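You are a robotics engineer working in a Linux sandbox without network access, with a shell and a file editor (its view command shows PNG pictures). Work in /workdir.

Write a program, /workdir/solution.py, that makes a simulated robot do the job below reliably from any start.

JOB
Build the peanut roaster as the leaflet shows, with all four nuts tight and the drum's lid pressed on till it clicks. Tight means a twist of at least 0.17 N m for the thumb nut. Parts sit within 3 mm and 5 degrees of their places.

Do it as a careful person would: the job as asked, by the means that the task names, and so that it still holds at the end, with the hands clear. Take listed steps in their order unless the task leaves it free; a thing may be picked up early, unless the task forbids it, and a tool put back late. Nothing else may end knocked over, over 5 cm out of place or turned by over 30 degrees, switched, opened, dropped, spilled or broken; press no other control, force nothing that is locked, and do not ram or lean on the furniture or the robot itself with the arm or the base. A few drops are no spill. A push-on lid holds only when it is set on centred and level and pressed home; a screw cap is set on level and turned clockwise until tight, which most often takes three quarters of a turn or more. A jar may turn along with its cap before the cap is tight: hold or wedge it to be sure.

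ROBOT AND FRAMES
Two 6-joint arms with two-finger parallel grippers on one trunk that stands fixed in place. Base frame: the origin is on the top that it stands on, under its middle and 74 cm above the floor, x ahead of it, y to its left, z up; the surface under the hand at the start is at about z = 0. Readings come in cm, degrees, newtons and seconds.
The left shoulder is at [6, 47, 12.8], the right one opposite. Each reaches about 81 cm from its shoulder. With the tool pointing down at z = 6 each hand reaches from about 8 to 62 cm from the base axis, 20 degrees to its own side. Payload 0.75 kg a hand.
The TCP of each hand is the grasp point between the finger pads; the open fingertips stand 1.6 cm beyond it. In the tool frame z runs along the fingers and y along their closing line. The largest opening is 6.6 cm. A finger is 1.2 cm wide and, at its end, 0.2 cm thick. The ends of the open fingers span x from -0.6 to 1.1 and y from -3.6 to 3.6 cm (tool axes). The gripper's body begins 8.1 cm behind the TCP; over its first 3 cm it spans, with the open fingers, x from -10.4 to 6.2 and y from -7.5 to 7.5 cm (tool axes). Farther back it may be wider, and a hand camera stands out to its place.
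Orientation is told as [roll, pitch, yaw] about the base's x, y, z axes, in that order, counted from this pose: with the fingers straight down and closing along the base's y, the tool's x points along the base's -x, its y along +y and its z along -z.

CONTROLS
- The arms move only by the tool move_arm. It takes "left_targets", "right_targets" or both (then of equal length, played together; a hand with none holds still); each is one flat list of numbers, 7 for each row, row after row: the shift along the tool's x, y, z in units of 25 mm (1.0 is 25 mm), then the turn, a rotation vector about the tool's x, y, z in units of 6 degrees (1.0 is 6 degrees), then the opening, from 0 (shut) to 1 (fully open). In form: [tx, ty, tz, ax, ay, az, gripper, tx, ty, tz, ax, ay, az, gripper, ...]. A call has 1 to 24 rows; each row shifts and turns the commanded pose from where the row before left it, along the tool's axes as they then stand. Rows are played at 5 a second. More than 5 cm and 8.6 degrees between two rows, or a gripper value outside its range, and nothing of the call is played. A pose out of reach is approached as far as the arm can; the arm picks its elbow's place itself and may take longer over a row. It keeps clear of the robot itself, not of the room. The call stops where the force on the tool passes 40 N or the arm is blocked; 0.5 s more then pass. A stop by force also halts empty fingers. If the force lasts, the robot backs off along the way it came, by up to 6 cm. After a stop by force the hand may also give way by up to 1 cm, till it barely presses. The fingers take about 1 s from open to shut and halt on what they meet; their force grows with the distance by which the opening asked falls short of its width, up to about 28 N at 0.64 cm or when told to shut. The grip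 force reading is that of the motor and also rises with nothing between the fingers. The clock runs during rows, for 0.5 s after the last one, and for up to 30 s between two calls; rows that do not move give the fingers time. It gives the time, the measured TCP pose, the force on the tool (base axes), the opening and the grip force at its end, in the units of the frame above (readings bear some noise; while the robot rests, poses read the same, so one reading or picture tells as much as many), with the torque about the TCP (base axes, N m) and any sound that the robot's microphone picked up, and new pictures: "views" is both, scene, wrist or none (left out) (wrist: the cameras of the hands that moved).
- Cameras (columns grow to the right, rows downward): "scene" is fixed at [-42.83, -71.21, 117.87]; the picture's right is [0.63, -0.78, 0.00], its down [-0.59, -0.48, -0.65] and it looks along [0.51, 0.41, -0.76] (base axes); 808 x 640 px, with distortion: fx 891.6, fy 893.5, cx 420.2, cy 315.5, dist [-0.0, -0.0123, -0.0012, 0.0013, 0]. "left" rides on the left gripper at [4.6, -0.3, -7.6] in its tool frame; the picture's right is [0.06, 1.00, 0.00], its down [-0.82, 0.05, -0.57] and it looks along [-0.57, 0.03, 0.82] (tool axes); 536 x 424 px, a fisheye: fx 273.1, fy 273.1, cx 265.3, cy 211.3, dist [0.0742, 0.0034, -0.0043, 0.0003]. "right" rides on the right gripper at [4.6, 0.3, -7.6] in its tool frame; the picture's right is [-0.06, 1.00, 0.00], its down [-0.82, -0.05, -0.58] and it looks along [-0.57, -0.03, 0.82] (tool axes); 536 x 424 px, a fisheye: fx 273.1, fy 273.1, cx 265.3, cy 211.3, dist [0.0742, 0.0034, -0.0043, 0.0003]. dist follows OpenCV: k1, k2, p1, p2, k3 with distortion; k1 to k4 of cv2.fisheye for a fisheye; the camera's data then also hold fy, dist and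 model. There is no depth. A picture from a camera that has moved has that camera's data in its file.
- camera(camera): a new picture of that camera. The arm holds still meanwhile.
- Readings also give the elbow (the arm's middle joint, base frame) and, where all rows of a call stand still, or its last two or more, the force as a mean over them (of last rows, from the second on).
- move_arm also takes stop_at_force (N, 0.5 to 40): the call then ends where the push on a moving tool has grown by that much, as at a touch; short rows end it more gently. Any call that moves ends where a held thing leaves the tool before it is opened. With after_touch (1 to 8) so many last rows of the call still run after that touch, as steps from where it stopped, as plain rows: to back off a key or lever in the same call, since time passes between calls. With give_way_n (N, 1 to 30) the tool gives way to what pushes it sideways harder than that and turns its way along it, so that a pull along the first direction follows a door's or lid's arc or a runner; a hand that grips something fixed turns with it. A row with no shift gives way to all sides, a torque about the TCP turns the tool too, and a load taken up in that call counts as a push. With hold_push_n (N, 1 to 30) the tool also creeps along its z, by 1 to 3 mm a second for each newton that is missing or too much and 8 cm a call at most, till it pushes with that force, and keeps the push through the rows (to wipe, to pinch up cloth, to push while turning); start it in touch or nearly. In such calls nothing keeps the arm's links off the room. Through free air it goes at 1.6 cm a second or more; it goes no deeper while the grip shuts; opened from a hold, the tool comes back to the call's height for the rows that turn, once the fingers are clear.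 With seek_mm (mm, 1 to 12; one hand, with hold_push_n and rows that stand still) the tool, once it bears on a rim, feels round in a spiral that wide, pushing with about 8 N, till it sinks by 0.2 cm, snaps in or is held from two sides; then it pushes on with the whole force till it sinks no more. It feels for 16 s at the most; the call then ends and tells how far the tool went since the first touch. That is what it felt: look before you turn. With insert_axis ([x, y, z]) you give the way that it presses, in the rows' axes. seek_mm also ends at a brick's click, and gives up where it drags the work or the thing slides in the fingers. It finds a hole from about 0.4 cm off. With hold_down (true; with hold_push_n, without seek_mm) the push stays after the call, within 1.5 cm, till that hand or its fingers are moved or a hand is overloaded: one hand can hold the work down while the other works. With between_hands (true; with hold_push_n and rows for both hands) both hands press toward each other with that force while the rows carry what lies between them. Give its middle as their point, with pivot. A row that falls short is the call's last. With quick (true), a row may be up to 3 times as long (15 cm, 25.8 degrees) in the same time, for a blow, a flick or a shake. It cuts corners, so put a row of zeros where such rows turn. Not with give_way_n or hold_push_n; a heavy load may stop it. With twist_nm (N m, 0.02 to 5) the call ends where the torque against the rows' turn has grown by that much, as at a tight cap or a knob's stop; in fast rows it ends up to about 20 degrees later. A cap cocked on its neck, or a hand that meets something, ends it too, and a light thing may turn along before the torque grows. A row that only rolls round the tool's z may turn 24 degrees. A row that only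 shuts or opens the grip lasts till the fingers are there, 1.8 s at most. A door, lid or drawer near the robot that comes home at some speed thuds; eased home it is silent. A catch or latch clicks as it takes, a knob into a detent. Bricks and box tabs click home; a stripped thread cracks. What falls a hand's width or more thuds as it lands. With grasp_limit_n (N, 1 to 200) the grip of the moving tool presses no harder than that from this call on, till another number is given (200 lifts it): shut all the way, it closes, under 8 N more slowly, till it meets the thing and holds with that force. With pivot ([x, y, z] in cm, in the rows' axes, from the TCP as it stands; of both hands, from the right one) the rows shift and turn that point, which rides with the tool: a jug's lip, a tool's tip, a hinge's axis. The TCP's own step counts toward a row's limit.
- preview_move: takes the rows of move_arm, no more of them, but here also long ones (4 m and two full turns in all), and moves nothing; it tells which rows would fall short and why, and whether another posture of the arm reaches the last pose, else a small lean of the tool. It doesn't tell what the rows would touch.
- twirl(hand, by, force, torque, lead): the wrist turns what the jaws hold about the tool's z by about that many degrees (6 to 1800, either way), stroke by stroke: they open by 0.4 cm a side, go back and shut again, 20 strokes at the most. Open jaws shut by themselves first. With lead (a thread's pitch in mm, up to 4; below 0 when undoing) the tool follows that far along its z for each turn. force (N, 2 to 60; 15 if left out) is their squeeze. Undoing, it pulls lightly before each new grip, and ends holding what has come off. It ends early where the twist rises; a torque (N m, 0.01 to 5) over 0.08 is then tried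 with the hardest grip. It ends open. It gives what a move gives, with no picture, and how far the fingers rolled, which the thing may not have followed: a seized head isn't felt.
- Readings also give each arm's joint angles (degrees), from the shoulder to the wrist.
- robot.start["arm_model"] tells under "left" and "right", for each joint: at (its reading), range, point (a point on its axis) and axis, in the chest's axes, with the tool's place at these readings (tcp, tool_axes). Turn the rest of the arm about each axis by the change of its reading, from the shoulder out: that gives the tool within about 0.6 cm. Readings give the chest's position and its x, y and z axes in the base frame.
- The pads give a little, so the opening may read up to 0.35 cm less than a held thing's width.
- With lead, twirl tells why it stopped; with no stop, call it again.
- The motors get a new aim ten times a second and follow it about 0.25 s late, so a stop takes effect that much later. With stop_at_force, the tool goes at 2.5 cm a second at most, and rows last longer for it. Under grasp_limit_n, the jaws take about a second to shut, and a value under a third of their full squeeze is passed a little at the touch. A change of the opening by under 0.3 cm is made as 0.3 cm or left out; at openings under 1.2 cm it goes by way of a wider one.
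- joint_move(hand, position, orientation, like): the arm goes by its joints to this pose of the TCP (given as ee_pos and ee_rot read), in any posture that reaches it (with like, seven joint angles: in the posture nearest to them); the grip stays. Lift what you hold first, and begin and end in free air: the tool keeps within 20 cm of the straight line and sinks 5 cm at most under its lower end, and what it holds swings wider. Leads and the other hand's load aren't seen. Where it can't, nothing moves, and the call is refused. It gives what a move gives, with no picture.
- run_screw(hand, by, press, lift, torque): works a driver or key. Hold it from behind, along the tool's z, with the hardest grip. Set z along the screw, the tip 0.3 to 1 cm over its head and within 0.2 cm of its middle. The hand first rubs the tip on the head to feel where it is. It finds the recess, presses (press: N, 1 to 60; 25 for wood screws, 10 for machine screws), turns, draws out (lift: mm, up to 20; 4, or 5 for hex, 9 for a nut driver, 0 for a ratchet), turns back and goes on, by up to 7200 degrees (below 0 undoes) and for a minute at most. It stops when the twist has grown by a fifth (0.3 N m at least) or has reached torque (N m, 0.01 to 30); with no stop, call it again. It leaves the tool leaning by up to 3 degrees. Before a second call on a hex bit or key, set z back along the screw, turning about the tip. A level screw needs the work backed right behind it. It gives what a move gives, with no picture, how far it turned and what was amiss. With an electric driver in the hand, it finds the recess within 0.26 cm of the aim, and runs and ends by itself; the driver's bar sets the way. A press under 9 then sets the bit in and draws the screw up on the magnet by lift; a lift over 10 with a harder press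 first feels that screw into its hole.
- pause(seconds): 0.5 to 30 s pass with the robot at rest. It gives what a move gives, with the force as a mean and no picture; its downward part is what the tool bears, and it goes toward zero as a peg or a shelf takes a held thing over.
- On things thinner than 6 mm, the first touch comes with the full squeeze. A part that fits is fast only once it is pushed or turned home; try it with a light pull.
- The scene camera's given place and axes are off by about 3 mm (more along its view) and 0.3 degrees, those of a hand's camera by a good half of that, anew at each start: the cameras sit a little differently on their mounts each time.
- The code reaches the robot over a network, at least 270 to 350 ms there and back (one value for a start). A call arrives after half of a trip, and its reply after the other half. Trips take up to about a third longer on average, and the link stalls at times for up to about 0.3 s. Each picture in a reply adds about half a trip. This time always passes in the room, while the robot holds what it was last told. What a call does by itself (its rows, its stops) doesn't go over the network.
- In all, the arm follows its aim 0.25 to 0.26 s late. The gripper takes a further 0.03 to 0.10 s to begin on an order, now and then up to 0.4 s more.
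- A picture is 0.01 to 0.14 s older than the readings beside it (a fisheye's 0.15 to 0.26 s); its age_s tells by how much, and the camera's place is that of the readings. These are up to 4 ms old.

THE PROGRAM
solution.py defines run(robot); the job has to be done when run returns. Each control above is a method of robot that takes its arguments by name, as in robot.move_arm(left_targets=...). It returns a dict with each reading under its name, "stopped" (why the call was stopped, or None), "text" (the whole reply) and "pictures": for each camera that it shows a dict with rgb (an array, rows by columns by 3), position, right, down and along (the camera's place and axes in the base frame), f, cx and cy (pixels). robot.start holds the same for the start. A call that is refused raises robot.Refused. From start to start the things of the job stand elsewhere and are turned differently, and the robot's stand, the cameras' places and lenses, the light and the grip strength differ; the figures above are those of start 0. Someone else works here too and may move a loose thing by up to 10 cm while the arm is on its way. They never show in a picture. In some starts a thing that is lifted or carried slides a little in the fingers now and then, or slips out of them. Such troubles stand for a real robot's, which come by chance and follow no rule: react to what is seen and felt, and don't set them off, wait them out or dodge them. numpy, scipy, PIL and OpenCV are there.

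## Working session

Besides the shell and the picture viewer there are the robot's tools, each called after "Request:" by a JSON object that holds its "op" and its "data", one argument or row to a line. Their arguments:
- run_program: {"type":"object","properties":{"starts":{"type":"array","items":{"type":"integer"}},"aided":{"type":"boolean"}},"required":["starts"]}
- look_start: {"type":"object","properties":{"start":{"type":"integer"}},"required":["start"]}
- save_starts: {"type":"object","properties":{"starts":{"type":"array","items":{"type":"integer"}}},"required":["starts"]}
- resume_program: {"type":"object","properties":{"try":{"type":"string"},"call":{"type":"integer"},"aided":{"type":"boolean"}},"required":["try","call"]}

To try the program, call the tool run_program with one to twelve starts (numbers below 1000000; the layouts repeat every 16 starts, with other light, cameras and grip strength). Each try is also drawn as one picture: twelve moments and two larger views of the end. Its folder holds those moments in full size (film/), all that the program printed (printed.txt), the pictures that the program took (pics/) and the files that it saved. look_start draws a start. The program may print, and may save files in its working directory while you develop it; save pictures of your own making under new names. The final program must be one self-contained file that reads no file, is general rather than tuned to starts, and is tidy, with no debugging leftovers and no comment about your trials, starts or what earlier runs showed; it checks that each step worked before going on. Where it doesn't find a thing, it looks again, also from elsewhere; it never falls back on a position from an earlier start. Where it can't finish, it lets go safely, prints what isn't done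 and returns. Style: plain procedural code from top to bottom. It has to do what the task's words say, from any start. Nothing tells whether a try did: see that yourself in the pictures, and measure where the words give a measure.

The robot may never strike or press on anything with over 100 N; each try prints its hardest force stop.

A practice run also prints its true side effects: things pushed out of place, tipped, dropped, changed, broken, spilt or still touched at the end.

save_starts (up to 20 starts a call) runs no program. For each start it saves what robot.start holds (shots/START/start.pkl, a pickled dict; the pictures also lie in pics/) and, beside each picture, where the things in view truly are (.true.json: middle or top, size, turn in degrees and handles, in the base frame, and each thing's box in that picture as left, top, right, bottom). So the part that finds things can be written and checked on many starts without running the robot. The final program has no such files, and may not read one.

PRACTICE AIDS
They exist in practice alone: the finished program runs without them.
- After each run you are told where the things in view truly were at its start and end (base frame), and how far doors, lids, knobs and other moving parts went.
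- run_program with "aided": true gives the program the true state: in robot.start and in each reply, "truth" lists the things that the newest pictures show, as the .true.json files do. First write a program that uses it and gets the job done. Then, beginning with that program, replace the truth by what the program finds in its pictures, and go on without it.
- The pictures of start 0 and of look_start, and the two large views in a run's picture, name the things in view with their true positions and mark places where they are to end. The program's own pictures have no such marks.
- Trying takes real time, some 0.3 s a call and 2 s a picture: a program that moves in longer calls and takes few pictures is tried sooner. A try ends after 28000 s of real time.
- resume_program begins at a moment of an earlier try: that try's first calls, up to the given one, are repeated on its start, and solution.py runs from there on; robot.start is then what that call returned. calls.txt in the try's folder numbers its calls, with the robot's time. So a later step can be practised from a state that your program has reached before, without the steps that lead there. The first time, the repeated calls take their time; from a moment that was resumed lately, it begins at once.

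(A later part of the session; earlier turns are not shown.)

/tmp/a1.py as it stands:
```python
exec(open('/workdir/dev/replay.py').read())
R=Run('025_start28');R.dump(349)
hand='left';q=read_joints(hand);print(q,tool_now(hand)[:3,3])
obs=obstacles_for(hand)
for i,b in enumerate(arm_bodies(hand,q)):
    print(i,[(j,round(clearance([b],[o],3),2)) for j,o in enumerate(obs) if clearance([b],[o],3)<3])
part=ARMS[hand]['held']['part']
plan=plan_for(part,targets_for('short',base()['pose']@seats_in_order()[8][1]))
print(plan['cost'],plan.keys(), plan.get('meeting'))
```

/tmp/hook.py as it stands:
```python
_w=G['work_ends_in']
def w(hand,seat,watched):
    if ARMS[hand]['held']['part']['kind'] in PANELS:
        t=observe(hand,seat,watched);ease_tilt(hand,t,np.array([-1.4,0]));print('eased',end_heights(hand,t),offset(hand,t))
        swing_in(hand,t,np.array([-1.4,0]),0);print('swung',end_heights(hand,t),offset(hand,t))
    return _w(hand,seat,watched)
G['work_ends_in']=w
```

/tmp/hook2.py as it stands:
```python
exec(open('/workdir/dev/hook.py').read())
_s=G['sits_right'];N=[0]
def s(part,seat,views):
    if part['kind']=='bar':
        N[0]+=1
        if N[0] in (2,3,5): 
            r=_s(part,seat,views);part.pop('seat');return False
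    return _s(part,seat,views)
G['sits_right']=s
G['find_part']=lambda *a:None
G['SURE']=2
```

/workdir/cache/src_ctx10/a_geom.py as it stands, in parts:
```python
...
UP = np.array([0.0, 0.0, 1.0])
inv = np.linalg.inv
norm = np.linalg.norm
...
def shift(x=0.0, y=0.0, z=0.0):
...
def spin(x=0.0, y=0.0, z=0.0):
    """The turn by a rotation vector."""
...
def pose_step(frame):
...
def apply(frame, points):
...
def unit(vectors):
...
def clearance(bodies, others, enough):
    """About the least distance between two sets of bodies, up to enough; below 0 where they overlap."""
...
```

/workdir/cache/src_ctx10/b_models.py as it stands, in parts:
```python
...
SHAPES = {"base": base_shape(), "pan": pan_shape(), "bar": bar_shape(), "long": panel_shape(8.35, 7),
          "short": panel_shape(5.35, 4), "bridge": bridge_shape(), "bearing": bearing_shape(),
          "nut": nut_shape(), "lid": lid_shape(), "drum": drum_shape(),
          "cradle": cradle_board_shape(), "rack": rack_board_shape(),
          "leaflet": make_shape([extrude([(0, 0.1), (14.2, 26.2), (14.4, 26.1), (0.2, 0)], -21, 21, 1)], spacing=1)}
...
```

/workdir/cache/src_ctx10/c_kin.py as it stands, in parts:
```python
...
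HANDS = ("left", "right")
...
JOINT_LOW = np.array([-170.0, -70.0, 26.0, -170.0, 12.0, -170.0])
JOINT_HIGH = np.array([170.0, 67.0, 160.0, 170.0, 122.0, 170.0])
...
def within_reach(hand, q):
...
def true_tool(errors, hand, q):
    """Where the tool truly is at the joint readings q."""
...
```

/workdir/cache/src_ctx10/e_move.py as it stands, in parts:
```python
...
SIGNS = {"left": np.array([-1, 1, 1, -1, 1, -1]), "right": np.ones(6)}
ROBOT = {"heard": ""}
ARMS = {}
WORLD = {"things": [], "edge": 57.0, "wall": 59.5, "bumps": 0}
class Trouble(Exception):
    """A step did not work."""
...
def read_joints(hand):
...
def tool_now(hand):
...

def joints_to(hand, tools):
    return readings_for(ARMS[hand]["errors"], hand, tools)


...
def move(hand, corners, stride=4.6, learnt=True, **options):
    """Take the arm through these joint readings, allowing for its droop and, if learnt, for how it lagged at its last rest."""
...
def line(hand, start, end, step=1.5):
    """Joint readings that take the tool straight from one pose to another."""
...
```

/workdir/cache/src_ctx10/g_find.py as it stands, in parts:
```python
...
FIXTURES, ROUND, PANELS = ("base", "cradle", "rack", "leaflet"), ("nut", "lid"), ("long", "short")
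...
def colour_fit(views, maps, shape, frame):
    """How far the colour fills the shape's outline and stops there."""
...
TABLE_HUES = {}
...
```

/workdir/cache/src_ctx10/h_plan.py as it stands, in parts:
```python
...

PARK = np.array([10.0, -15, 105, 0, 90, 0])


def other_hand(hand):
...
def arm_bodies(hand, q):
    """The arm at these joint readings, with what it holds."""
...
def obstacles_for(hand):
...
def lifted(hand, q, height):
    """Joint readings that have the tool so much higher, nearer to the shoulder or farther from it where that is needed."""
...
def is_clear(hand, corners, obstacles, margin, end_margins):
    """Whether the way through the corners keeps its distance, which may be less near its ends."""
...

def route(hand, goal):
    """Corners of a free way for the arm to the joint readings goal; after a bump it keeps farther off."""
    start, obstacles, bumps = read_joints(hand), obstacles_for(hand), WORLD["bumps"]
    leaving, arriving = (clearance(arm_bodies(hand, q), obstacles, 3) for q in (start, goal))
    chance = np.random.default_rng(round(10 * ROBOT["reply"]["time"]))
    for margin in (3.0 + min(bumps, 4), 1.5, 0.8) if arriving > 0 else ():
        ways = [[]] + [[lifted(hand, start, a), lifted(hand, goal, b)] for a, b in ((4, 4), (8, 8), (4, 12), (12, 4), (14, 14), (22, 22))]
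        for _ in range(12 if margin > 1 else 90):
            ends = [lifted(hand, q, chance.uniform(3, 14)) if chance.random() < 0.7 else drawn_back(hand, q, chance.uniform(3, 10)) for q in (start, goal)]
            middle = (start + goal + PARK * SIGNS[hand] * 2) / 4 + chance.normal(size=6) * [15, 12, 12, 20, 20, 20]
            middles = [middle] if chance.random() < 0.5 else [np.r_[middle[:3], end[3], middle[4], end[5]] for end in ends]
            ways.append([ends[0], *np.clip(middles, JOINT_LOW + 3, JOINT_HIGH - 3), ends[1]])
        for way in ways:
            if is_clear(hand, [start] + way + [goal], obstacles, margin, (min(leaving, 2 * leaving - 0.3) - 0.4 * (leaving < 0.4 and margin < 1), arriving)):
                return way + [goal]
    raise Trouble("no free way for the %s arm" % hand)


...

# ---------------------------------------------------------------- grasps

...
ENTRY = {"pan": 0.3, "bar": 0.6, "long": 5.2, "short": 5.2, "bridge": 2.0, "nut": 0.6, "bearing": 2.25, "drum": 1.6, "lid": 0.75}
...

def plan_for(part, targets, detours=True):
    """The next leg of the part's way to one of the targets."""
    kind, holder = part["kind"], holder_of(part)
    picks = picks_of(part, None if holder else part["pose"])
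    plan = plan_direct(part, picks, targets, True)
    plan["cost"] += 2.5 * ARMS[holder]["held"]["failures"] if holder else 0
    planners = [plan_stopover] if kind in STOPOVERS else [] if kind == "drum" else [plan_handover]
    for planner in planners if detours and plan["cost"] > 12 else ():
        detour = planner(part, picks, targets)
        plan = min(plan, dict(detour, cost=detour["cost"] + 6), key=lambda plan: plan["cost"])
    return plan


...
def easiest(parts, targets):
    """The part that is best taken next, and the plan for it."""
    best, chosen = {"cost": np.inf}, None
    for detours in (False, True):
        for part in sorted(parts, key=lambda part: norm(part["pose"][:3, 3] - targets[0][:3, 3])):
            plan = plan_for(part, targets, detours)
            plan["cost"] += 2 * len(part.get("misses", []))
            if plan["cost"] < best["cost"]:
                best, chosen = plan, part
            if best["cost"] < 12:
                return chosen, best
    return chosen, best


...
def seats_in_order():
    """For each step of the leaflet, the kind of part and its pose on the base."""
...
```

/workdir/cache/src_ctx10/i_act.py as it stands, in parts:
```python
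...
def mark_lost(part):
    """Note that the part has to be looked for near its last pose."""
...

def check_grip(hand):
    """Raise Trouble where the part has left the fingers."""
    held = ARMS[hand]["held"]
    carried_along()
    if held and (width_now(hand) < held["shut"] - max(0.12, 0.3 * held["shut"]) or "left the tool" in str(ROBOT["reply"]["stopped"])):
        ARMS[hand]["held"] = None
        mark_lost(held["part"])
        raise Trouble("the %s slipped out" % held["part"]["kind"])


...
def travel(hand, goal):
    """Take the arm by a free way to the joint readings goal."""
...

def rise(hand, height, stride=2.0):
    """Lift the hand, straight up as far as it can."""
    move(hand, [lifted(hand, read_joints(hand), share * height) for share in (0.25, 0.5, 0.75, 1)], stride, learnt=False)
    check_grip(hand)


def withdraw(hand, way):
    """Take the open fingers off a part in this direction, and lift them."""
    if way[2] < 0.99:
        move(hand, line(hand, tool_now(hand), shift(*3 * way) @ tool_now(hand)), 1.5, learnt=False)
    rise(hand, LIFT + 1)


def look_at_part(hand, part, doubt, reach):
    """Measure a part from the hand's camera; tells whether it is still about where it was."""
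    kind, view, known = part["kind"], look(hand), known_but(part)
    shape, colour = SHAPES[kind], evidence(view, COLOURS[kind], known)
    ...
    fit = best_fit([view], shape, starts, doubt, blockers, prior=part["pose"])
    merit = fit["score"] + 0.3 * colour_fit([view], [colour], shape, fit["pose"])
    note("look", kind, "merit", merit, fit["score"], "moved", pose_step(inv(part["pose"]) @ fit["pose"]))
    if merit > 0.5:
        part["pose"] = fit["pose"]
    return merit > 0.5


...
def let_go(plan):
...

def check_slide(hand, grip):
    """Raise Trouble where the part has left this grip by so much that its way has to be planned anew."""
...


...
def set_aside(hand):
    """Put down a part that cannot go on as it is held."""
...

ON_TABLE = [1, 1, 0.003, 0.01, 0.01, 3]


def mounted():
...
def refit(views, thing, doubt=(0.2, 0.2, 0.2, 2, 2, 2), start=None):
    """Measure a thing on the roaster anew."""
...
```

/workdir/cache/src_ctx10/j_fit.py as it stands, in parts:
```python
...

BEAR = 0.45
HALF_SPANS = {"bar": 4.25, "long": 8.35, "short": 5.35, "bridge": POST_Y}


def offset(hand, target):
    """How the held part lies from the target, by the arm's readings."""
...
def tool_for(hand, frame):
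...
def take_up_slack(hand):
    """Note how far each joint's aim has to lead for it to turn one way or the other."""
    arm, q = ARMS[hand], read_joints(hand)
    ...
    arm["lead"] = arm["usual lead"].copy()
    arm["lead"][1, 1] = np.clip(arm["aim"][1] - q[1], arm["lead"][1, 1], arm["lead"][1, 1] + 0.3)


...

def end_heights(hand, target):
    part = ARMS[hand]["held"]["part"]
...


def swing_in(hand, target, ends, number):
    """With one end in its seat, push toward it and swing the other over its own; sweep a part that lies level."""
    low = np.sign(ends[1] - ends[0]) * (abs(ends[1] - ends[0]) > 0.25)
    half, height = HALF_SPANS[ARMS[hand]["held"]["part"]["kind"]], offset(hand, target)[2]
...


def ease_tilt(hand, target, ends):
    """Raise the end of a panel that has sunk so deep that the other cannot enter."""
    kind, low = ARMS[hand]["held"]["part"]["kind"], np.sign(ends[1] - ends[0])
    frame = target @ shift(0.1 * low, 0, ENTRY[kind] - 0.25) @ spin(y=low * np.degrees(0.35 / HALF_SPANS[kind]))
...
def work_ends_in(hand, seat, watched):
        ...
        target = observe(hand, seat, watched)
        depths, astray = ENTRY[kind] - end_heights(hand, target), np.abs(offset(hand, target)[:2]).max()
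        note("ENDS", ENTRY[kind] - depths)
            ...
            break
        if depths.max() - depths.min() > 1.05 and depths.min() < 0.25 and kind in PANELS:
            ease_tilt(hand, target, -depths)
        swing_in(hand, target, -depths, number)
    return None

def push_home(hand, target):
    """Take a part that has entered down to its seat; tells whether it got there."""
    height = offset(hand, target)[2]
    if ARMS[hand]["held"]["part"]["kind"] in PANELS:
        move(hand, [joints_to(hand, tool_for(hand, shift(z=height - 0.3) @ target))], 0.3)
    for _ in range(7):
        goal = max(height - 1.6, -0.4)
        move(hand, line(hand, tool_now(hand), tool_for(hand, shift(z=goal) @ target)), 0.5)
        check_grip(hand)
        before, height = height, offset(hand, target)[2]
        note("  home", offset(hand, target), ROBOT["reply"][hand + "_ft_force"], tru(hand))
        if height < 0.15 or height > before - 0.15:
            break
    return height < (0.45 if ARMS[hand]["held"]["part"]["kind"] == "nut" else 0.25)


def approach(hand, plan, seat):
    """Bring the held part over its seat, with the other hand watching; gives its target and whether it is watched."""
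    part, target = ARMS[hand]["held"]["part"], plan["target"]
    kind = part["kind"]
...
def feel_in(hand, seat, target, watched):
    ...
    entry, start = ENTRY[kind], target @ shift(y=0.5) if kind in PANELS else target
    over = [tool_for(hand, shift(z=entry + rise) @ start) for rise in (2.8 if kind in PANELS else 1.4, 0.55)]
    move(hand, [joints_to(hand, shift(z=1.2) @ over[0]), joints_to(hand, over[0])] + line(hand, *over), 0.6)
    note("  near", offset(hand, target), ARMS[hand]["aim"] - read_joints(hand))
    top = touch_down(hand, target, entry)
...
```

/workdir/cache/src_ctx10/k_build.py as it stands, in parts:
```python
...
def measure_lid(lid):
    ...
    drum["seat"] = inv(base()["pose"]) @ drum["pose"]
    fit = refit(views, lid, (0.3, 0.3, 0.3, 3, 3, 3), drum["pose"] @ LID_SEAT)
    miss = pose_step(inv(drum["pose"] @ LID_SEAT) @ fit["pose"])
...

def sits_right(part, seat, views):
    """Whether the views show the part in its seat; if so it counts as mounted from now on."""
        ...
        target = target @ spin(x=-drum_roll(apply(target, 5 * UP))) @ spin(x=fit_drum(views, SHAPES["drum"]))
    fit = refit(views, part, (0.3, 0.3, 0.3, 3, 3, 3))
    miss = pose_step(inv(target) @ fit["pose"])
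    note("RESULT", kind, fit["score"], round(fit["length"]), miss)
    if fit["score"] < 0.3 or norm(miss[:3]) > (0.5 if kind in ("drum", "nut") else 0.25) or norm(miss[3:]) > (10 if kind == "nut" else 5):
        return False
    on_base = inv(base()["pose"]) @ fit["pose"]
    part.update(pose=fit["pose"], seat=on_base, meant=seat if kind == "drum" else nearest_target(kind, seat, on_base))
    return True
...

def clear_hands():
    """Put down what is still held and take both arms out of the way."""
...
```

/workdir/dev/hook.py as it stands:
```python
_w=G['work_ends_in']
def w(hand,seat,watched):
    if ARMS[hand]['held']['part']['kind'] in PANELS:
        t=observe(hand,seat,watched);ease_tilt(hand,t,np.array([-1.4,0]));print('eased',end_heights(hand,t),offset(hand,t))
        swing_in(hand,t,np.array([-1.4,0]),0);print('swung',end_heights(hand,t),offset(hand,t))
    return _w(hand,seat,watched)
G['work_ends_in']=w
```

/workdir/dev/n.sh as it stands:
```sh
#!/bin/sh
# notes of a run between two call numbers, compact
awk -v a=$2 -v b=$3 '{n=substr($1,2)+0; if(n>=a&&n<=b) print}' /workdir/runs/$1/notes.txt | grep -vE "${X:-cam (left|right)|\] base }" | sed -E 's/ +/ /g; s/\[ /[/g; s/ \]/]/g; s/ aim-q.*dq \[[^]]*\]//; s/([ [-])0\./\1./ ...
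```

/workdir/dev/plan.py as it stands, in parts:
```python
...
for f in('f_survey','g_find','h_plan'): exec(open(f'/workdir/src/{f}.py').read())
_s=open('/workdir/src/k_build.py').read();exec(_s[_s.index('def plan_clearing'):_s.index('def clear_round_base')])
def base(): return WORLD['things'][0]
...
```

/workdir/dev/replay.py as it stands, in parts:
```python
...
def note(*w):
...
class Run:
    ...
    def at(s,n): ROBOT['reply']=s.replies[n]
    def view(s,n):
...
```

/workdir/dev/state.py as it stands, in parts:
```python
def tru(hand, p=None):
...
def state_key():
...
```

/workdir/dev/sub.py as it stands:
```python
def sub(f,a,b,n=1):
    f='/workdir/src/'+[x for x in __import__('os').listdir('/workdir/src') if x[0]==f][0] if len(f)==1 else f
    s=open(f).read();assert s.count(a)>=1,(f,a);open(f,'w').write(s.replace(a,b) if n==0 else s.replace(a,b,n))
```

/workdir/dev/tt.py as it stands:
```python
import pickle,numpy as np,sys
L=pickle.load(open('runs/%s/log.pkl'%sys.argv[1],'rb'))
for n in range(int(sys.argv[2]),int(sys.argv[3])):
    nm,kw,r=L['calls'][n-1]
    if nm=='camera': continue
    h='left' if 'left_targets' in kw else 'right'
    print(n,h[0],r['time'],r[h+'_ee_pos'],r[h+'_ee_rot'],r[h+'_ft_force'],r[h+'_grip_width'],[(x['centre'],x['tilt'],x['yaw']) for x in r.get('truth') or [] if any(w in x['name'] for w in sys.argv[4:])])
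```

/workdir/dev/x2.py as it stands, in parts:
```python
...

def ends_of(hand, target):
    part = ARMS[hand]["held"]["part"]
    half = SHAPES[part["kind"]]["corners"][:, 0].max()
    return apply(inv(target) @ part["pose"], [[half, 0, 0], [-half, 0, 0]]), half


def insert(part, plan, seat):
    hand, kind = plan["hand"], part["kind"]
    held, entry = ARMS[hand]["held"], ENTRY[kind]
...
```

```bash
cd /workdir; cat > /tmp/e1.py <<'E'
exec(open('/workdir/dev/sub.py').read())
s=open('/workdir/src/h_plan.py').read()
a=s.index('def route(hand, goal):');b=s.index('# ---------------------------------------------------------------- grasps')
s=s[:a]+'''def steps_off(hand, q, obstacles, margin, end_margin):
    """Joint readings in more open space to which the arm can go straight from q: lifted, drawn back or to a side."""
    tool, room = true_tool(ARMS[hand]["errors"], hand, q), clearance(arm_bodies(hand, q), obstacles, 1)
    places = [lifted(hand, q, height) for height in (3, 5, 7, 9, 11, 14)]
    for way in [-tool[:3, 2]] + [unit(spin(z=yaw)[:3, 0] + slope * UP) for yaw in range(0, 360, 45) for slope in (0.4, 1.5)]:
        first, *farther = joints_to(hand, np.array([shift(*distance * way) @ tool for distance in (0.6, 5, 10)]))
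        if clearance(arm_bodies(hand, first), obstacles, 1) > room - 0.1:
            places += [place for place in farther if within_reach(hand, place) and np.abs(place - q).max() < 70]
    return [place for place in places if is_clear(hand, [q, place], obstacles, margin, (end_margin, 99))] or [q]


def ways_between(hand, ends, obstacles, margin, end_margins):
    """Corners to try between the two ends of a way, the plainest first."""
    yield []
    for heights in ((4, 4), (8, 8), (4, 12), (12, 4), (14, 14), (22, 22)):
        yield [lifted(hand, q, height) for q, height in zip(ends, heights)]
    exits = [steps_off(hand, q, obstacles, margin, end_margin) for q, end_margin in zip(ends, end_margins)]
    for number in range(18 if margin > 1 else 90):
        first, last = (CHANCE.choice(places) for places in exits)
        middle = (sum(ends) + PARK * SIGNS[hand] * 2) / 4 + CHANCE.normal(size=6) * [15, 12, 12, 20, 20, 20]
        middle = np.clip(middle, JOINT_LOW + 3, JOINT_HIGH - 3)
        unrolled = [np.r_[middle[:3], end[3], middle[4], end[5]] for end in (first, last)]
        yield [first, *([], [middle], unrolled)[number % 3], last]


def route(hand, goal):
    """Corners of a free way for the arm to the joint readings goal; after a bump it keeps farther off."""
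    start, obstacles = read_joints(hand), obstacles_for(hand)
    leaving, arriving = (clearance(arm_bodies(hand, q), obstacles, 3) for q in (start, goal))
    for margin in (3.0 + min(WORLD["bumps"], 4), 1.5, 0.8) if arriving > 0 else ():
        end_margins = min(leaving, 2 * leaving - 0.3) - 0.4 * (leaving < 0.4 and margin < 1), arriving
        for way in ways_between(hand, (start, goal), obstacles, margin, end_margins):
            if is_clear(hand, [start] + way + [goal], obstacles, margin, end_margins):
                return way + [goal]
    raise Trouble("no free way for the %s arm" % hand)


'''+s[b:]
s=s.replace('PARK = np.array([10.0, -15, 105, 0, 90, 0])\n','PARK = np.array([10.0, -15, 105, 0, 90, 0])\nCHANCE = np.random.default_rng(0)\n')
open('/workdir/src/h_plan.py','w').write(s)
sub('h','''def plan_for(part, targets, detours=True):''','''def fair_cost(kind):
    """The cost up to which no better way is looked for; panels go in badly with an outstretched arm."""
    return 5 if kind in PANELS else 12


def plan_for(part, targets, detours=True):''')
sub('h','''detours and plan["cost"] > 12 else ():''','''detours and plan["cost"] > fair_cost(kind) else ():''')
sub('h','''cost=detour["cost"] + 6)''','''cost=detour["cost"] + fair_cost(kind) / 2)''')
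sub('h','''if best["cost"] < 12:
                return chosen''','''if best["cost"] < (12 if detours else fair_cost(part["kind"])):
                return chosen''')
sub('i','''    merit = fit["score"] + 0.3 * colour_fit([view], [colour], shape, fit["pose"])
''','''    merit = fit["score"] + max(0.3 * colour_fit([view], [colour], shape, fit["pose"]), 0.13)
''')
# shoulder lead
sub('j','''    arm["lead"][1, 1] = np.clip(arm["aim"][1] - q[1], arm["lead"][1, 1], arm["lead"][1, 1] + 0.3)''',
'''    arm["lead"][1, 1] = np.clip(arm["aim"][1] - q[1] + 0.05, arm["lead"][1, 1] - 0.8, arm["lead"][1, 1] + 0.8)''')
sub('j','''    """Note how far each joint's aim has to lead for it to turn one way or the other."""''','''    """Note how far each joint's aim has to lead for it to turn one way or the other; the shoulder has just been lowered."""''')
sub('j','''    check_grip(hand)
    take_up_slack(hand)
    note("  eased"''','''    check_grip(hand)
    note("  eased"''')
sub('j','''    move(hand, [joints_to(hand, shift(z=1.2) @ over[0]), joints_to(hand, over[0])] + line(hand, *over), 0.6)
''','''    high, (*_, low) = joints_to(hand, over[0]), line(hand, *over)
    move(hand, [lifted(hand, high, 1.2), high, low - SHOULDER, low], 0.6)
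''')
sub('j','''for rise in (2.8 if kind in PANELS else 1.4, 0.55)]''','''for height in (2.8 if kind in PANELS else 2.0, 0.55)]''')
sub('j','''shift(z=entry + rise) @ start''','''shift(z=entry + height) @ start''')
sub('j','''BEAR = 0.45
''','''BEAR = 0.45
SHOULDER = np.array([0, 1.0, 0, 0, 0, 0])
''')
sub('j','''def swing_in(hand, target, ends, number):''','''def swing_in(hand, target, depths, number):''')
sub('j','''    low = np.sign(ends[1] - ends[0]) * (abs(ends[1] - ends[0]) > 0.25)''','''    low = np.sign(depths[0] - depths[1]) * (np.ptp(depths) > 0.25 and depths.max() > 0.15)''')
sub('j','''def ease_tilt(hand, target, ends):''','''def ease_tilt(hand, target, depths):''')
sub('j','''["kind"], np.sign(ends[1] - ends[0])''','''["kind"], np.sign(depths[0] - depths[1])''')
sub('j','''ease_tilt(hand, target, -depths)
        swing_in(hand, target, -depths, number)''','''ease_tilt(hand, target, depths)
        swing_in(hand, target, depths, number)''')
sub('j','depths.max() - depths.min() > 1.05','np.ptp(depths) > 1.05')
E
python /tmp/e1.py; python /tmp/a2.py 2>&1 | cut -c1-200 | grep -E "OK|FAIL|==" ; cat >> /tmp/a1.py <<'E'
import time;t=time.time()
print(np.array(route(hand,joints_to(hand,plan['meeting']@inv(ARMS[hand]['held']['grip'])))),time.time()-t)
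E
python /tmp/a1.py | tail -5
```

```text
== 025_start30 65.0 0
OK right 3 0.45811986923217773
== 025_start19 59.0 1
OK left 3 0.524343729019165
== 024_start7 65.5 0
OK left 1 0.009329795837402344
 [ 0.    0.    0.    1.  ]]
[[-89.91 -13.36 119.23   5.33  59.64 144.61]
 [-39.24 -17.62 108.12 -19.67  78.86  34.8 ]
 [-54.06  -1.22 113.56 -70.18  48.53 -19.41]
 [-53.32   6.95 111.88 -75.45  46.82 -10.99]] 0.7681930065155029
```

```bash
cd /workdir; cat > /tmp/e2.py <<'E'
exec(open('/workdir/dev/sub.py').read())
s=open('/workdir/src/j_fit.py').read()
a=s.index('    over = [tool_for(');b=s.index('    note("  near"')
s=s[:a]+'''    low = line(hand, tool_now(hand), tool_for(hand, shift(z=entry + 0.6) @ start))[-1]
    move(hand, [lifted(hand, low, 3.4 if kind in PANELS else 2.0), low - SHOULDER, low], 0.6)
'''+s[b:]
a=s.index('def push_home');b=s.index('def approach')
s=s[:a]+'''def push_home(hand, target):
    """Take a part that has entered down to its seat; tells whether it got there, or a panel so near that it slides in by itself."""
    kind, height = ARMS[hand]["held"]["part"]["kind"], offset(hand, target)[2]
    if kind in PANELS:
        move(hand, [joints_to(hand, tool_for(hand, shift(z=height - 0.3) @ target))], 0.3)
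    for _ in range(7):
        goal = max(height - 1.6, -0.4)
        move(hand, line(hand, tool_now(hand), tool_for(hand, shift(z=goal) @ target)), 0.5)
        check_grip(hand)
        before, height = height, offset(hand, target)[2]
        note("  home", offset(hand, target), ROBOT["reply"][hand + "_ft_force"], tru(hand))
        if kind in PANELS and np.abs(ends_of(hand, target)[:, 1]).max() > 0.5:
            return False
        if height < 0.15 or height > before - 0.15:
            break
    return height < (1.5 if kind in PANELS else 0.45 if kind == "nut" else 0.25)


'''+s[b:]
a=s.index('def end_heights');b=s.index('def swing_in')
s=s[:a]+'''def ends_of(hand, target):
    """Where the two lower ends of a held long part lie from the target."""
    part = ARMS[hand]["held"]["part"]
    half = HALF_SPANS[part["kind"]]
    return apply(inv(target) @ part["pose"], [[half, 0, 0], [-half, 0, 0]])


'''+s[b:]
s=s.replace('ENTRY[kind] - end_heights(hand, target),','ENTRY[kind] - ends_of(hand, target)[:, 2],')
open('/workdir/src/j_fit.py','w').write(s)
E
python /tmp/e2.py; grep -n end_heights src/*; X="cam |\] base " W=170 dev/n.sh 025_start16 207 252 | uniq | tail -42
```

```text
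[207 391s] q [65.56 26.54 68.98 4.28 82.16 -23.44]
[209 391s] held long .64 1734 grip change [-.02 .02 -.09 -.11 -.46 .14] [.63]
[209 391s] off [.1 -.12 8.49 -.07 -.49 -.45]
[210 397s] near [-.1 .33 5.79 -.26 .16 -.15] [.05 -.32 .67 .73 -.82 .11]
[211 399s] slide None 4.75 -> [-.15 .4 5.26 -.05 .46 -.11] F [.6, -1.4, 8.9] ([6.2, 11.3], 0, 90.0)
[212 400s] slide [. .25 .] 4.81 -> [-.15 .31 5.27 -.65 .76 .26] F [-2.2, -3.4, 7.3] ([6.2, 11.3], 0, 90.0)
[213 402s] slide [. -.25 .] 4.81 -> [-.05 -.14 4.82 -1.89 .71 -.41] F [-3.1, -3.9, 2.5] ([5.5, 11.2], 3, 90.0)
[215 402s] held long .61 1643 grip change [-.08 -.01 -.02 -.76 -3.08 .07] []
[215 402s] off [.21 -.09 4.83 -1.14 -2.38 -.43]
[215 402s] ENDS [5.18 4.48]
[216 406s] slide [-.17 .13 .89] 4.53 -> [.02 .07 4.69 -.77 -1.63 .53] F [.9, 5.6, -1.8] ([5.4, 11.0], 2, 90.0)
[217 408s] slide [-.17 -.13 -.89] 4.53 -> [-.08 .06 4.78 -1.14 -1.18 -.1] F [.8, 6.4, -.3] ([5.4, 11.1], 3, 90.0)
[218 410s] slide [-.17 .13 .89] 4.53 -> [-.09 .11 4.76 -.87 -1.13 .79] F [1.0, 6.3, .7] ([5.4, 11.1], 3, 91.0)
[220 410s] held long .64 1721 grip change [-.02 -.01 .02 .79 -1.39 .42] []
[220 410s] off [.01 .05 4.76 -1.67 -2.54 .41]
[220 410s] ENDS [5.13 4.39]
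[221 413s] slide [-.17 .13 .89] 4.34 -> [-. .06 4.76 -1.55 -2.42 .69] F [1.7, 7.4, 1.0] ([5.4, 11.1], 3, 91.0)
[222 415s] slide [-.17 -.13 -.89] 4.34 -> [. .06 4.76 -1.95 -2.28 -.3] F [1.2, 10.0, 1.9] ([5.4, 11.1], 3, 91.0)
[223 418s] slide [-.17 .13 .89] 4.34 -> [-.05 .14 4.82 -1.74 -1.92 1.16] F [1.9, 10.8, 3.5] ([5.4, 11.3], 4, 91.0)
[225 418s] held long .64 1753 grip change [.03 -.01 . .33 -1.23 .54] []
[225 418s] off [.01 .11 4.84 -2.08 -3.17 .66]
[225 418s] ENDS [5.29 4.38]
[226 421s] slide [-.17 .13 .89] 4.30 -> [-.08 .67 4.75 -1.75 -2.2 3.1] F [-1.4, 9.3, 3.0] ([5.3, 11.2], 3, 95.0)
[227 423s] slide [-.17 -.13 -.89] 4.30 -> [-.07 .42 4.26 -3.21 -1.94 1.64] F [-2.7, 7.0, 4.3] ([4.8, 10.7], 3, 94.0)
[228 425s] slide [-.17 .13 .89] 4.30 -> [-.09 .41 4.23 -3.67 -1.78 1.26] F [-4.2, 3.2, -2.8] ([4.8, 10.6], 4, 94.0)
[230 425s] held long .42 1709 grip change [-.07 .01 .03 .48 -1.96 -.56] []
[230 425s] off [.12 .42 4.18 -4.04 -3.74 1.92]
[230 425s] ENDS [4.71 3.64]
[231 429s] slide [-.17 .13 .89] 3.52 -> [.1 .38 4.1 -4.69 -3.28 1.76] F [-3.3, 8.6, 2.9] ([4.8, 10.5], 3, 94.0)
[232 431s] slide [-.17 -.13 -.89] 3.52 -> [.08 .29 4.06 -5.92 -2.84 .86] F [-3.0, 11.1, 4.2] ([4.8, 10.4], 3, 94.0)
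[233 432s] slide [-.17 .13 .89] 3.52 -> [.07 .27 4.05 -6.13 -2.65 .87] F [-3.1, 13.1, 1.7] ([4.8, 10.4], 3, 94.0)
[235 432s] held long .37 1724 grip change [-.06 .02 .02 .07 -.99 -.01] []
[235 432s] off [.2 .29 4.03 -6.19 -3.64 .9]
[235 432s] ENDS [4.55 3.51]
[237 439s] home [.12 .52 2.64 .32 -.09 1.85] [-.9, .3, 1.7] ([3.7, 8.8], 1, 94.0)
[238 440s] home [.11 .56 1.2 .35 . 2.] [-2.1, -1.3, 2.4] ([2.2, 7.4], 1, 94.0)
[239 442s] home [.1 .54 -.04 .28 -.12 1.96] [-1.4, -1.2, 4.7] ([1.0, 6.1], 1, 94.0)
[243 445s] RESULT long .30 971 [-.01 . .09 -.64 -.2 -.31]
[251 463s] RESULT long .30 2025 [-.01 .11 .2 .91 -.35 -.05]
[252 466s] CHECKPOINT ('done', 'long')
[252 466s] PICK short right [42.44 -30.23 1.04] 3.35 final w .30
```

```bash
cd /workdir; cat > /tmp/e3.py <<'E'
exec(open('/workdir/dev/sub.py').read())
sub('j','''        depths, astray = ENTRY[kind] - ends_of(hand, target)[:, 2], np.abs(offset(hand, target)[:2]).max()
        note("ENDS", ENTRY[kind] - depths)
''','''        ends = ends_of(hand, target)
        depths, astray = ENTRY[kind] - ends[:, 2], np.abs(offset(hand, target)[:2]).max()
        note("ENDS", ENTRY[kind] - depths)
        if np.any((depths > 0.3) & (np.abs(ends[:, 1]) > 0.6)):
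            break
''')
sub('k','''    fit = refit(views, part, (0.3, 0.3, 0.3, 3, 3, 3))
    miss = pose_step(inv(target) @ fit["pose"])
    note("RESULT", kind, fit["score"], round(fit["length"]), miss)
    if fit["score"] < 0.3 or norm(miss[:3])''','''    fit = refit(views, part, LOOSELY)
    miss, least = pose_step(inv(target) @ fit["pose"]), 0.3
    if kind in PANELS:
        least = max(0.35, *(refit(views, part, LOOSELY, target @ wrong)["score"] - 0.05 for wrong in beside_slots(kind)))
    note("RESULT", kind, fit["score"], round(fit["length"]), miss, least)
    if fit["score"] < least or norm(miss[:3])''')
sub('k','''def sits_right(''','''def beside_slots(kind):
    """How a panel lies from its seat where one of its ends, or both, stand beside the posts."""
    ends = ((1, 0), (0, 1), (1, 1), (-1, 0), (0, -1), (-1, -1))
    return [shift(y=0.57 * (one + two)) @ spin(z=np.degrees(0.57 * (one - two) / HALF_SPANS[kind])) for one, two in ends]


def sits_right(''')
sub('k','refit(views, lid, (0.3, 0.3, 0.3, 3, 3, 3),','refit(views, lid, LOOSELY,')
sub('i','''ON_TABLE = [1, 1, 0.003, 0.01, 0.01, 3]
''','''ON_TABLE = (1, 1, 0.003, 0.01, 0.01, 3)
LOOSELY = (0.3, 0.3, 0.3, 3, 3, 3)
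''')
E
python /tmp/e3.py; cat >> dev/replay.py <<'E'
def from_checkpoint(R,n):
    R.at(n);w,arms,hues,lens,tag=pickle.load(open(state_key(),'rb'));WORLD.update(w);TABLE_HUES.update(hues)
    for h in HANDS: ARMS[h].update(arms[h])
E
cat > /tmp/a4.py <<'E'
exec(open('/workdir/dev/replay.py').read())
import re
_n=note
def note(*w):
    if w[0]=='RESULT': _n(*w)
for name in ('025_start16','025_start17','025_start19','025_start22','025_start26','025_start29','025_start30'):
    R=Run(name);txt=open(R.d+'/notes.txt').read();print(name)
    for m in re.finditer(r"\[(\d+) \d+s\] RESULT (long|short).*\n(?=(?:.*\n)*?\[(\d+) \d+s\] CHECKPOINT)",txt):
        n,kind,c=int(m[1]),m[2],int(m[3]);from_checkpoint(R,c)
        k=len(mounted())-2;seat=seats_in_order()[k][1]
        part=min([t for t in mounted() if t['kind']==kind],key=lambda t:norm(t['seat'][:3,3]-seat[:3,3]));part.pop('seat')
        ns=[n-1,n] if n-1 in R.files else [x for x in range(n-7,n+1) if x in R.files]
        print(n,sits_right(part,seat,[R.view(x) for x in ns]),end=' ')
E
python /tmp/a4.py 2>&1 | sed -E 's/\[[^]]*\]//' | tr '\n' ' '
```

```text
025_start16 RESULT long 0.64 919  0.35 195 True RESULT long 0.30 971  0.58 243 False RESULT long 0.31 2039  0.55 251 False RESULT short 0.67 1101  0.35 287 True RESULT short 0.67 768  0.35 323 True 025_start17 RESULT long 0.57 1113  0.35 633 True RESULT long 0.64 1244  0.35 666 True RESULT short 0.61 721  0.35 694 True RESULT short 0.68 793  0.35 721 True 025_start19 RESULT long 0.60 1129  0.35 204 True RESULT long 0.54 1019  0.35 254 True RESULT short 0.67 1029  0.35 283 True RESULT short 0.63 800  0.35 316 True 025_start22 RESULT long 0.50 982  0.35 218 True RESULT long 0.56 1292  0.35 258 False RESULT long 0.50 2006  0.35 265 True RESULT short 0.62 828  0.35 310 True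 RESULT short 0.61 748  0.35 339 True 025_start26 RESULT long 0.62 1022  0.35 238 True RESULT long 0.68 1107  0.35 266 True RESULT short 0.66 599  0.35 319 True RESULT short 0.64 783  0.38 348 True 025_start29 RESULT long 0.60 1026  0.35 207 True RESULT long 0.48 951  0.35 234 True RESULT short 0.48 715  0.35 490 True RESULT short 0.52 739  0.35 548 True 025_start30 RESULT long 0.60 826  0.35 210 True RESULT long 0.65 954  0.35 239 True RESULT short 0.60 736  0.35 299 True RESULT short 0.61 740  0.35 336 True 
```

```bash
cd /workdir; cat > /tmp/e4.py <<'E'
exec(open('/workdir/dev/sub.py').read())
s=open('/workdir/src/k_build.py').read()
a=s.index('    fit = refit(views, part, LOOSELY)\n');b=s.index(' or norm(miss[:3]) > (0.5 if kind in ("drum"')
s=s[:a]+'''    fit = refit(views, part, LOOSELY)
    others = [refit(views, part, LOOSELY, target @ wrong) for wrong in beside_slots(kind)] if kind in PANELS else []
    fit = max([fit] + others, key=lambda each: each["score"] + 0.05 * (each is fit))
    part["pose"], miss = fit["pose"], pose_step(inv(target) @ fit["pose"])
    note("RESULT", kind, fit["score"], round(fit["length"]), miss)
    if fit["score"] < (0.35 if kind in PANELS else 0.3)'''+s[b:]
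s=s.replace('part.update(pose=fit["pose"], seat=on_base, meant=','part.update(seat=on_base, meant=')
open('/workdir/src/k_build.py','w').write(s)
E
python /tmp/e4.py; grep -nE "home|TROUBLE" runs/025_start17/notes.txt | sed -n 8,30p | sed -E 's/ +/ /g' | cut -c1-140
```

```text
358:[334 587s] home [-0.16 -0.05 3.92 0.18 -0.55 -1.12] [-5.9, -7.4, 6.1] ([4.2, 11.2], 7, 92.0)
359:[335 588s] home [-0.14 -0.07 3.91 -0.1 -0.77 -1.19] [-4.6, -7.1, 16.3] ([4.2, 11.2], 7, 92.0)
360:[336 590s] TROUBLE the long did not go in
428:[380 656s] home [-0.07 0.07 3.04 0.31 0.17 -0.33] [-0.3, -1.7, 1.8] ([3.7, 9.1], 1, 92.0)
429:[381 657s] home [-0.08 0.06 1.48 0.43 0.16 -0.32] [-0.6, -0.8, 1.7] ([2.1, 7.5], 1, 92.0)
430:[382 659s] home [-0.03 0.07 0.29 0.25 0.03 -0.39] [-0.5, -0.5, 8.7] ([1.0, 6.2], 0, 92.0)
431:[383 660s] home [-0.01 0.05 0.27 0.16 -0.07 -0.4 ] [-1.4, -2.1, 13.7] ([1.0, 6.1], 0, 92.0)
432:[384 662s] TROUBLE the long did not go in
500:[429 735s] home [-0.1 -0.08 2.99 -0.18 0.05 -1.02] [-0.1, 0.8, 0.8] ([3.8, 9.1], 2, 92.0)
501:[430 736s] home [-0.07 -0.05 2.26 0.02 0.06 -1.14] [-1.5, -2.0, 4.4] ([3.1, 8.4], 2, 92.0)
502:[431 738s] home [-0.07 -0.03 1.48 0.12 0.06 -1.08] [-2.5, -1.8, 4.8] ([2.3, 7.5], 1, 92.0)
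503:[432 739s] home [-0.05 0. 0.61 0.24 -0.04 -1.01] [-2.3, -3.0, 4.1] ([1.5, 6.6], 1, 92.0)
504:[433 740s] home [-0.04 -0.01 0.27 0.16 -0.15 -1. ] [-0.2, 0.6, 2.2] ([1.1, 6.2], 1, 92.0)
505:[434 742s] home [-0.04 -0.01 0.26 0.16 -0.15 -1. ] [0.0, -1.2, 4.2] ([1.1, 6.2], 1, 92.0)
506:[435 744s] TROUBLE the long did not go in
514:[442 754s] TROUBLE the long has slid in the fingers
516:[445 763s] TROUBLE the right arm did not arrive: stopped in row 2 (right hand): the force on the tool passed its limit at 40 N (the read
518:[449 766s] TROUBLE the long has slid in the fingers
543:[477 816s] TROUBLE the long did not go in
559:[489 840s] TROUBLE the long did not go in
575:[501 865s] TROUBLE the long did not go in
590:[512 890s] TROUBLE the long did not go in
612:[527 919s] TROUBLE the long did not go in
```

```bash
cd /workdir; python dev/tt.py 025_start17 382 388 base | cut -c1-160;  python dev/tt.py 025_start17 433 450 base | cut -c1-160; X="cam |\] base " W=150 dev/n.sh 025_start17 325 336
```

```text
382 r 659.0 [36.42, 0.54, 5.69] [-0.1, -13.0, 93.6] [-0.5, -0.5, 8.7] 0.24 [([30.7, 3.1, 4.1], 0, -88.0)]
383 r 660.0 [36.43, 0.55, 5.67] [-0.2, -13.1, 93.6] [-1.4, -2.1, 13.7] 0.24 [([30.7, 3.1, 4.1], 0, -88.0)]
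384 r 662.2 [36.45, 0.62, 14.83] [-1.1, -13.8, 94.3] [0.9, 1.0, -2.5] 0.24 [([30.7, 3.1, 4.1], 0, -88.0)]
385 l 665.7 [33.62, 42.14, 23.47] [-0.2, 0.0, -9.9] [3.5, -1.8, 1.6] 6.56 [([30.7, 3.1, 4.1], 0, -88.0)]
386 l 668.6 [28.76, 11.35, 19.3] [-34.9, -15.7, 3.7] [0.9, -1.1, 1.5] 6.56 [([30.7, 3.1, 4.1], 0, -88.0)]
387 r 669.7 [36.49, 0.75, 17.53] [-1.2, -14.0, 95.0] [-4.7, -6.2, -4.3] 0.24 [([30.7, 3.1, 4.1], 0, -88.0)]
433 r 740.4 [36.48, 0.64, 5.79] [2.6, -11.9, 93.8] [-0.2, 0.6, 2.2] 0.24 [([30.7, 3.1, 4.1], 0, -88.0)]
434 r 741.5 [36.48, 0.64, 5.78] [2.6, -11.9, 93.8] [0.0, -1.2, 4.2] 0.24 [([30.7, 3.1, 4.1], 0, -88.0)]
435 r 743.5 [34.78, 1.14, 12.5] [3.5, -9.9, 96.6] [-8.3, -5.1, -30.3] 0.56 [([30.0, 3.3, 6.2], 16, -85.0)]
436 l 746.8 [33.6, 42.23, 23.32] [-0.2, 0.1, -9.9] [3.0, 0.0, 1.4] 6.56 [([30.0, 3.3, 6.2], 15, -86.0)]
437 l 750.9 [26.3, 11.9, 16.12] [-0.8, -43.5, -38.9] [0.5, -0.2, 1.8] 6.56 [([30.0, 3.3, 6.2], 15, -86.0)]
438 r 752.0 [35.02, 1.22, 14.18] [4.4, -9.4, 97.3] [-10.6, -10.3, -32.7] 0.56 [([30.6, 3.1, 7.2], 19, -86.0)]
439 r 753.6 [37.88, 0.36, 11.98] [3.6, -10.7, 93.5] [22.3, 29.1, 3.5] 0.24 [([32.5, 2.4, 4.1], 0, -86.0)]
443 l 760.8 [33.54, 42.07, 23.24] [0.1, -0.3, -10.3] [-0.5, -0.3, -3.1] 6.56 [([32.5, 2.4, 4.1], 0, -86.0)]
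444 r 761.9 [37.75, 0.2, 11.8] [4.1, -11.2, 92.3] [-4.8, -6.3, -2.3] 0.24 [([32.5, 2.4, 4.1], 0, -86.0)]
445 r 762.9 [38.07, 0.49, 12.58] [2.7, -11.1, 93.6] [-4.9, -7.1, -3.1] 0.24 [([32.5, 2.4, 4.1], 0, -86.0)]
446 r 764.1 [38.09, 0.5, 12.42] [2.7, -11.1, 93.5] [4.8, 5.7, 0.4] 0.24 [([32.5, 2.4, 4.1], 0, -86.0)]
447 r 766.1 [17.64, -3.7, 18.04] [23.9, -33.3, 72.9] [2.4, 4.3, -1.8] 0.2 [([32.5, 2.4, 4.1], 0, -86.0)]
[325 574s] slide [-.17 .13 .89] 4.31 -> [-.13 .07 4.86 -.71 -.42 .52] F [-2.2, -1.3, -.8] ([5.4, 11.1], 2, 92.0)
[327 574s] held long .59 1109 grip change [.05 -.02 .03 .47 -.51 .47] []
[327 574s] off [-.13 -.01 4.83 -1.02 -.93 -.07]
[327 574s] ENDS [4.97 4.7]
[328 577s] slide [-.17 .13 .89] 4.05 -> [-.16 . 4.83 -.91 -1.03 .16] F [2.6, 3.1, 1.7] ([5.4, 11.1], 2, 92.0)
[329 579s] slide [-.17 -.13 -.89] 4.05 -> [-.11 -.1 4.6 -.69 -.92 -1.05] F [-3.5, -4.2, -.6] ([5.2, 10.9], 2, 92.0)
[330 582s] slide [-.17 .13 .89] 4.05 -> [-.2 . 4.54 -.72 -.92 .23] F [.8, 3.1, -3.3] ([5.1, 10.8], 2, 92.0)
[332 582s] held long .59 1083 grip change [-. .01 .05 .84 -.12 .17] []
[332 582s] off [-.14 -.04 4.54 -1.47 -1.05 -.23]
[332 582s] ENDS [4.69 4.38]
[334 587s] home [-.16 -.05 3.92 .18 -.55 -1.12] [-5.9, -7.4, 6.1] ([4.2, 11.2], 7, 92.0)
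[335 588s] home [-.14 -.07 3.91 -.1 -.77 -1.19] [-4.6, -7.1, 16.3] ([4.2, 11.2], 7, 92.0)
[336 590s] TROUBLE the long did not go in
```

```bash
cd /workdir; cat > /tmp/a5.py <<'E'
import pickle,glob,numpy as np
for d in sorted(glob.glob('/workdir/runs/02[345]*')):
    try: L=pickle.load(open(d+'/log.pkl','rb'))
    except Exception: continue
    v=sorted((r[h+'_ft_force'][2],i+1,h[0]) for i,(n,k,r) in enumerate(L['calls']) for h in('left','right') if h+'_targets' in k and h+'_ft_force' in r)
    print(d[-9:],v[:3],v[-1],end='\n')
E
python /tmp/a5.py
```

```text
23_start0 [(1.4, 1, 'l'), (2.3, 1, 'r')] (2.3, 1, 'r')
4_start11 [(-7.6, 1127, 'l'), (-7.1, 1105, 'l'), (-6.7, 1112, 'l')] (20.8, 1223, 'l')
4_start14 [(-5.4, 380, 'l'), (-5.3, 390, 'l'), (-5.2, 319, 'r')] (32.4, 300, 'r')
4_start15 [(-7.4, 1068, 'l'), (-5.1, 1076, 'l'), (-4.8, 151, 'r')] (26.1, 1042, 'l')
24_start2 [(-7.2, 1049, 'l'), (-4.7, 1001, 'l'), (-4.5, 338, 'r')] (22.1, 1085, 'l')
24_start5 [(-6.5, 1059, 'l'), (-5.0, 707, 'r'), (-4.8, 1068, 'l')] (14.8, 1094, 'l')
24_start7 [(-6.3, 1062, 'l'), (-5.7, 804, 'l'), (-5.2, 8, 'l')] (21.7, 1119, 'l')
24_start8 [(-6.6, 1131, 'l'), (-6.1, 8, 'l'), (-4.6, 71, 'r')] (14.2, 249, 'r')
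24_start9 [(-5.8, 1091, 'l'), (-5.7, 8, 'l'), (-5.2, 88, 'r')] (35.8, 853, 'l')
5_start16 [(-5.5, 1057, 'l'), (-4.6, 331, 'r'), (-4.4, 46, 'l')] (15.1, 319, 'r')
5_start17 [(-32.7, 438, 'r'), (-30.3, 435, 'r'), (-7.4, 1569, 'l')] (16.8, 1604, 'l')
5_start19 [(-7.1, 1301, 'l'), (-6.7, 1315, 'l'), (-6.6, 1312, 'l')] (17.1, 1054, 'l')
5_start22 [(-9.7, 1065, 'l'), (-6.5, 1062, 'l'), (-5.8, 672, 'r')] (22.1, 1103, 'l')
5_start26 [(-5.8, 1116, 'l'), (-5.7, 1124, 'l'), (-5.2, 68, 'l')] (18.2, 1093, 'l')
5_start28 [(-5.0, 303, 'l'), (-4.7, 93, 'r'), (-4.5, 46, 'l')] (15.6, 347, 'l')
5_start29 [(-7.6, 1258, 'l'), (-6.5, 1390, 'l'), (-5.1, 1248, 'l')] (16.0, 1315, 'l')
5_start30 [(-8.3, 906, 'l'), (-7.4, 820, 'l'), (-6.2, 1191, 'l')] (14.6, 1309, 'l')
```

```bash
cd /workdir; grep -n "rise(" src/*.py | cut -c1-140; cat > /tmp/e5.py <<'E'
exec(open('/workdir/dev/sub.py').read())
s=open('/workdir/src/i_act.py').read()
a=s.index('def rise(');b=s.index('def withdraw')
s=s[:a]+'''def rise(hand, height):
    """Lift the hand, straight up as far as it can; with a panel in stages, as it may jam, and then it is left where it is."""
    start, held = read_joints(hand), ARMS[hand]["held"]
    corners = [lifted(hand, start, share * height) for share in (0.25, 0.5, 0.75, 1)]
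    for stage in np.split(np.array(corners), 4 if held and held["part"]["kind"] in PANELS else 1):
        move(hand, stage, 2.0, learnt=False)
        check_grip(hand)
        if held and force_now(hand)[2] < -17:
            move(hand, [start], 1.0, learnt=False)
            give_up(hand)
            raise Trouble("the %s is caught" % held["part"]["kind"])


'''+s[b:]
s=s.replace('''def check_slide(''','''def give_up(hand):
    """Let go of the held part where it is."""
    held = ARMS[hand]["held"]
    mark_lost(held["part"])
    let_go({"hand": hand, "release": held["width"] + 1.0, "way out": UP})


def check_slide(''')
open('/workdir/src/i_act.py','w').write(s)
sub('e','''def joints_to(''','''def force_now(hand):
    return np.array(ROBOT["reply"][hand + "_ft_force"])


def joints_to(''')
for f in 'ijk': sub(f,'ROBOT["reply"][hand + "_ft_force"]','force_now(hand)',0)
s=open('/workdir/src/k_build.py').read()
a=s.index('def clear_hands')
s=s[:a]+'''def lower_and_leave(hand):
    """Lower the held part straight down till it meets something, and let go."""
    part, tool = ARMS[hand]["held"]["part"], tool_now(hand)
    height = apply(part["pose"], SHAPES[part["kind"]]["corners"])[:, 2].min()
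    move(hand, line(hand, tool, shift(z=-height) @ tool), 0.5, stop_at_force=10)
    give_up(hand)


def clear_hands():
    """Put down what is still held and take both arms out of the way."""
    for hand in HANDS:
        for attempt in range(5):
            try:
                if ARMS[hand]["held"] and attempt < 3:
                    set_aside(hand)
                elif ARMS[hand]["held"]:
                    lower_and_leave(hand)
                travel(hand, PARK * SIGNS[hand])
                break
            except Trouble as trouble:
                print("While clearing the %s hand: %s." % (hand, trouble))
'''
open('/workdir/src/k_build.py','w').write(s)
E
python /tmp/e5.py; (python dev/plan.py 0 1 3 9 > /tmp/p1.txt 2>&1 &  python dev/plan.py 5 8 11 > /tmp/p2.txt 2>&1 & dev/mk.sh dev/x7.py; python dev/mock.py 7 /workdir/dev/hook.py 2>&1 | tail -3; grep -c RESULT /tmp/mock/notes.txt; wait); cat /tmp/p1.txt /tmp/p2.txt | tr '|' '\n' | grep -E "long|short|^[0-9]|Error" | cut -c1-150; nproc
```

```text
src/i_act.py:115:def rise(hand, height, stride=2.0):
src/i_act.py:125:    rise(hand, LIFT + 1)
src/i_act.py:225:    rise(plan["hand"], LIFT + 1)
src/i_act.py:296:        rise(hand, LIFT + 1)
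src/k_build.py:124:        rise(hand, 6)
src/k_build.py:314:            rise(hand, max(ENTRY[kind] + 3 - offset(hand, aimed)[2], 2))
src/k_build.py:316:            rise(hand, LIFT + 1)
3034 solution.py
NameError: name 'end_heights' is not defined

real 38 cpu 47
5
load 5.411302328109741 {'bar': 1252, 'pan': 180, 'bridge': 264, 'bearing': 202, 'nut': 1008, 'lid': 888, 'drum': 770, 'long': 366, 'short': 454}
IndexError: pop from empty list
load 5.235630512237549 {'bar': 1252, 'pan': 180, 'bridge': 264, 'bearing': 202, 'nut': 1008, 'lid': 888, 'drum': 770, 'long': 366, 'short': 454}
IndexError: pop from empty list
2
```

```bash
cd /workdir; tail -12 /tmp/p1.txt; grep -n end_heights dev/*.py /tmp/hook2.py
```

```text
load 5.411302328109741 {'bar': 1252, 'pan': 180, 'bridge': 264, 'bearing': 202, 'nut': 1008, 'lid': 888, 'drum': 770, 'long': 366, 'short': 454}
Traceback (most recent call last):
  File "/workdir/dev/plan.py", line 29, in <module>
    B=setup(st);out=[]
  File "/workdir/dev/plan.py", line 25, in setup
    B,V=calibrated(st);W=world(st);WORLD["things"]=W;[t.update(pose=squared(t["kind"],t["pose"])) for t in W];WORLD['wall']=60 if st in(0,3,11) else 65;W[0]['seat']=np.eye(4);return B
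        ~~~~~~~~~~^^^^
  File "<string>", line 33, in calibrated
  File "<string>", line 21, in survey_views
  File "<string>", line 11, in load_run
  File "<string>", line 9, in rgb
IndexError: pop from empty list
dev/hook.py:4:        t=observe(hand,seat,watched);ease_tilt(hand,t,np.array([-1.4,0]));print('eased',end_heights(hand,t),offset(hand,t))
dev/hook.py:5:        swing_in(hand,t,np.array([-1.4,0]),0);print('swung',end_heights(hand,t),offset(hand,t))
```

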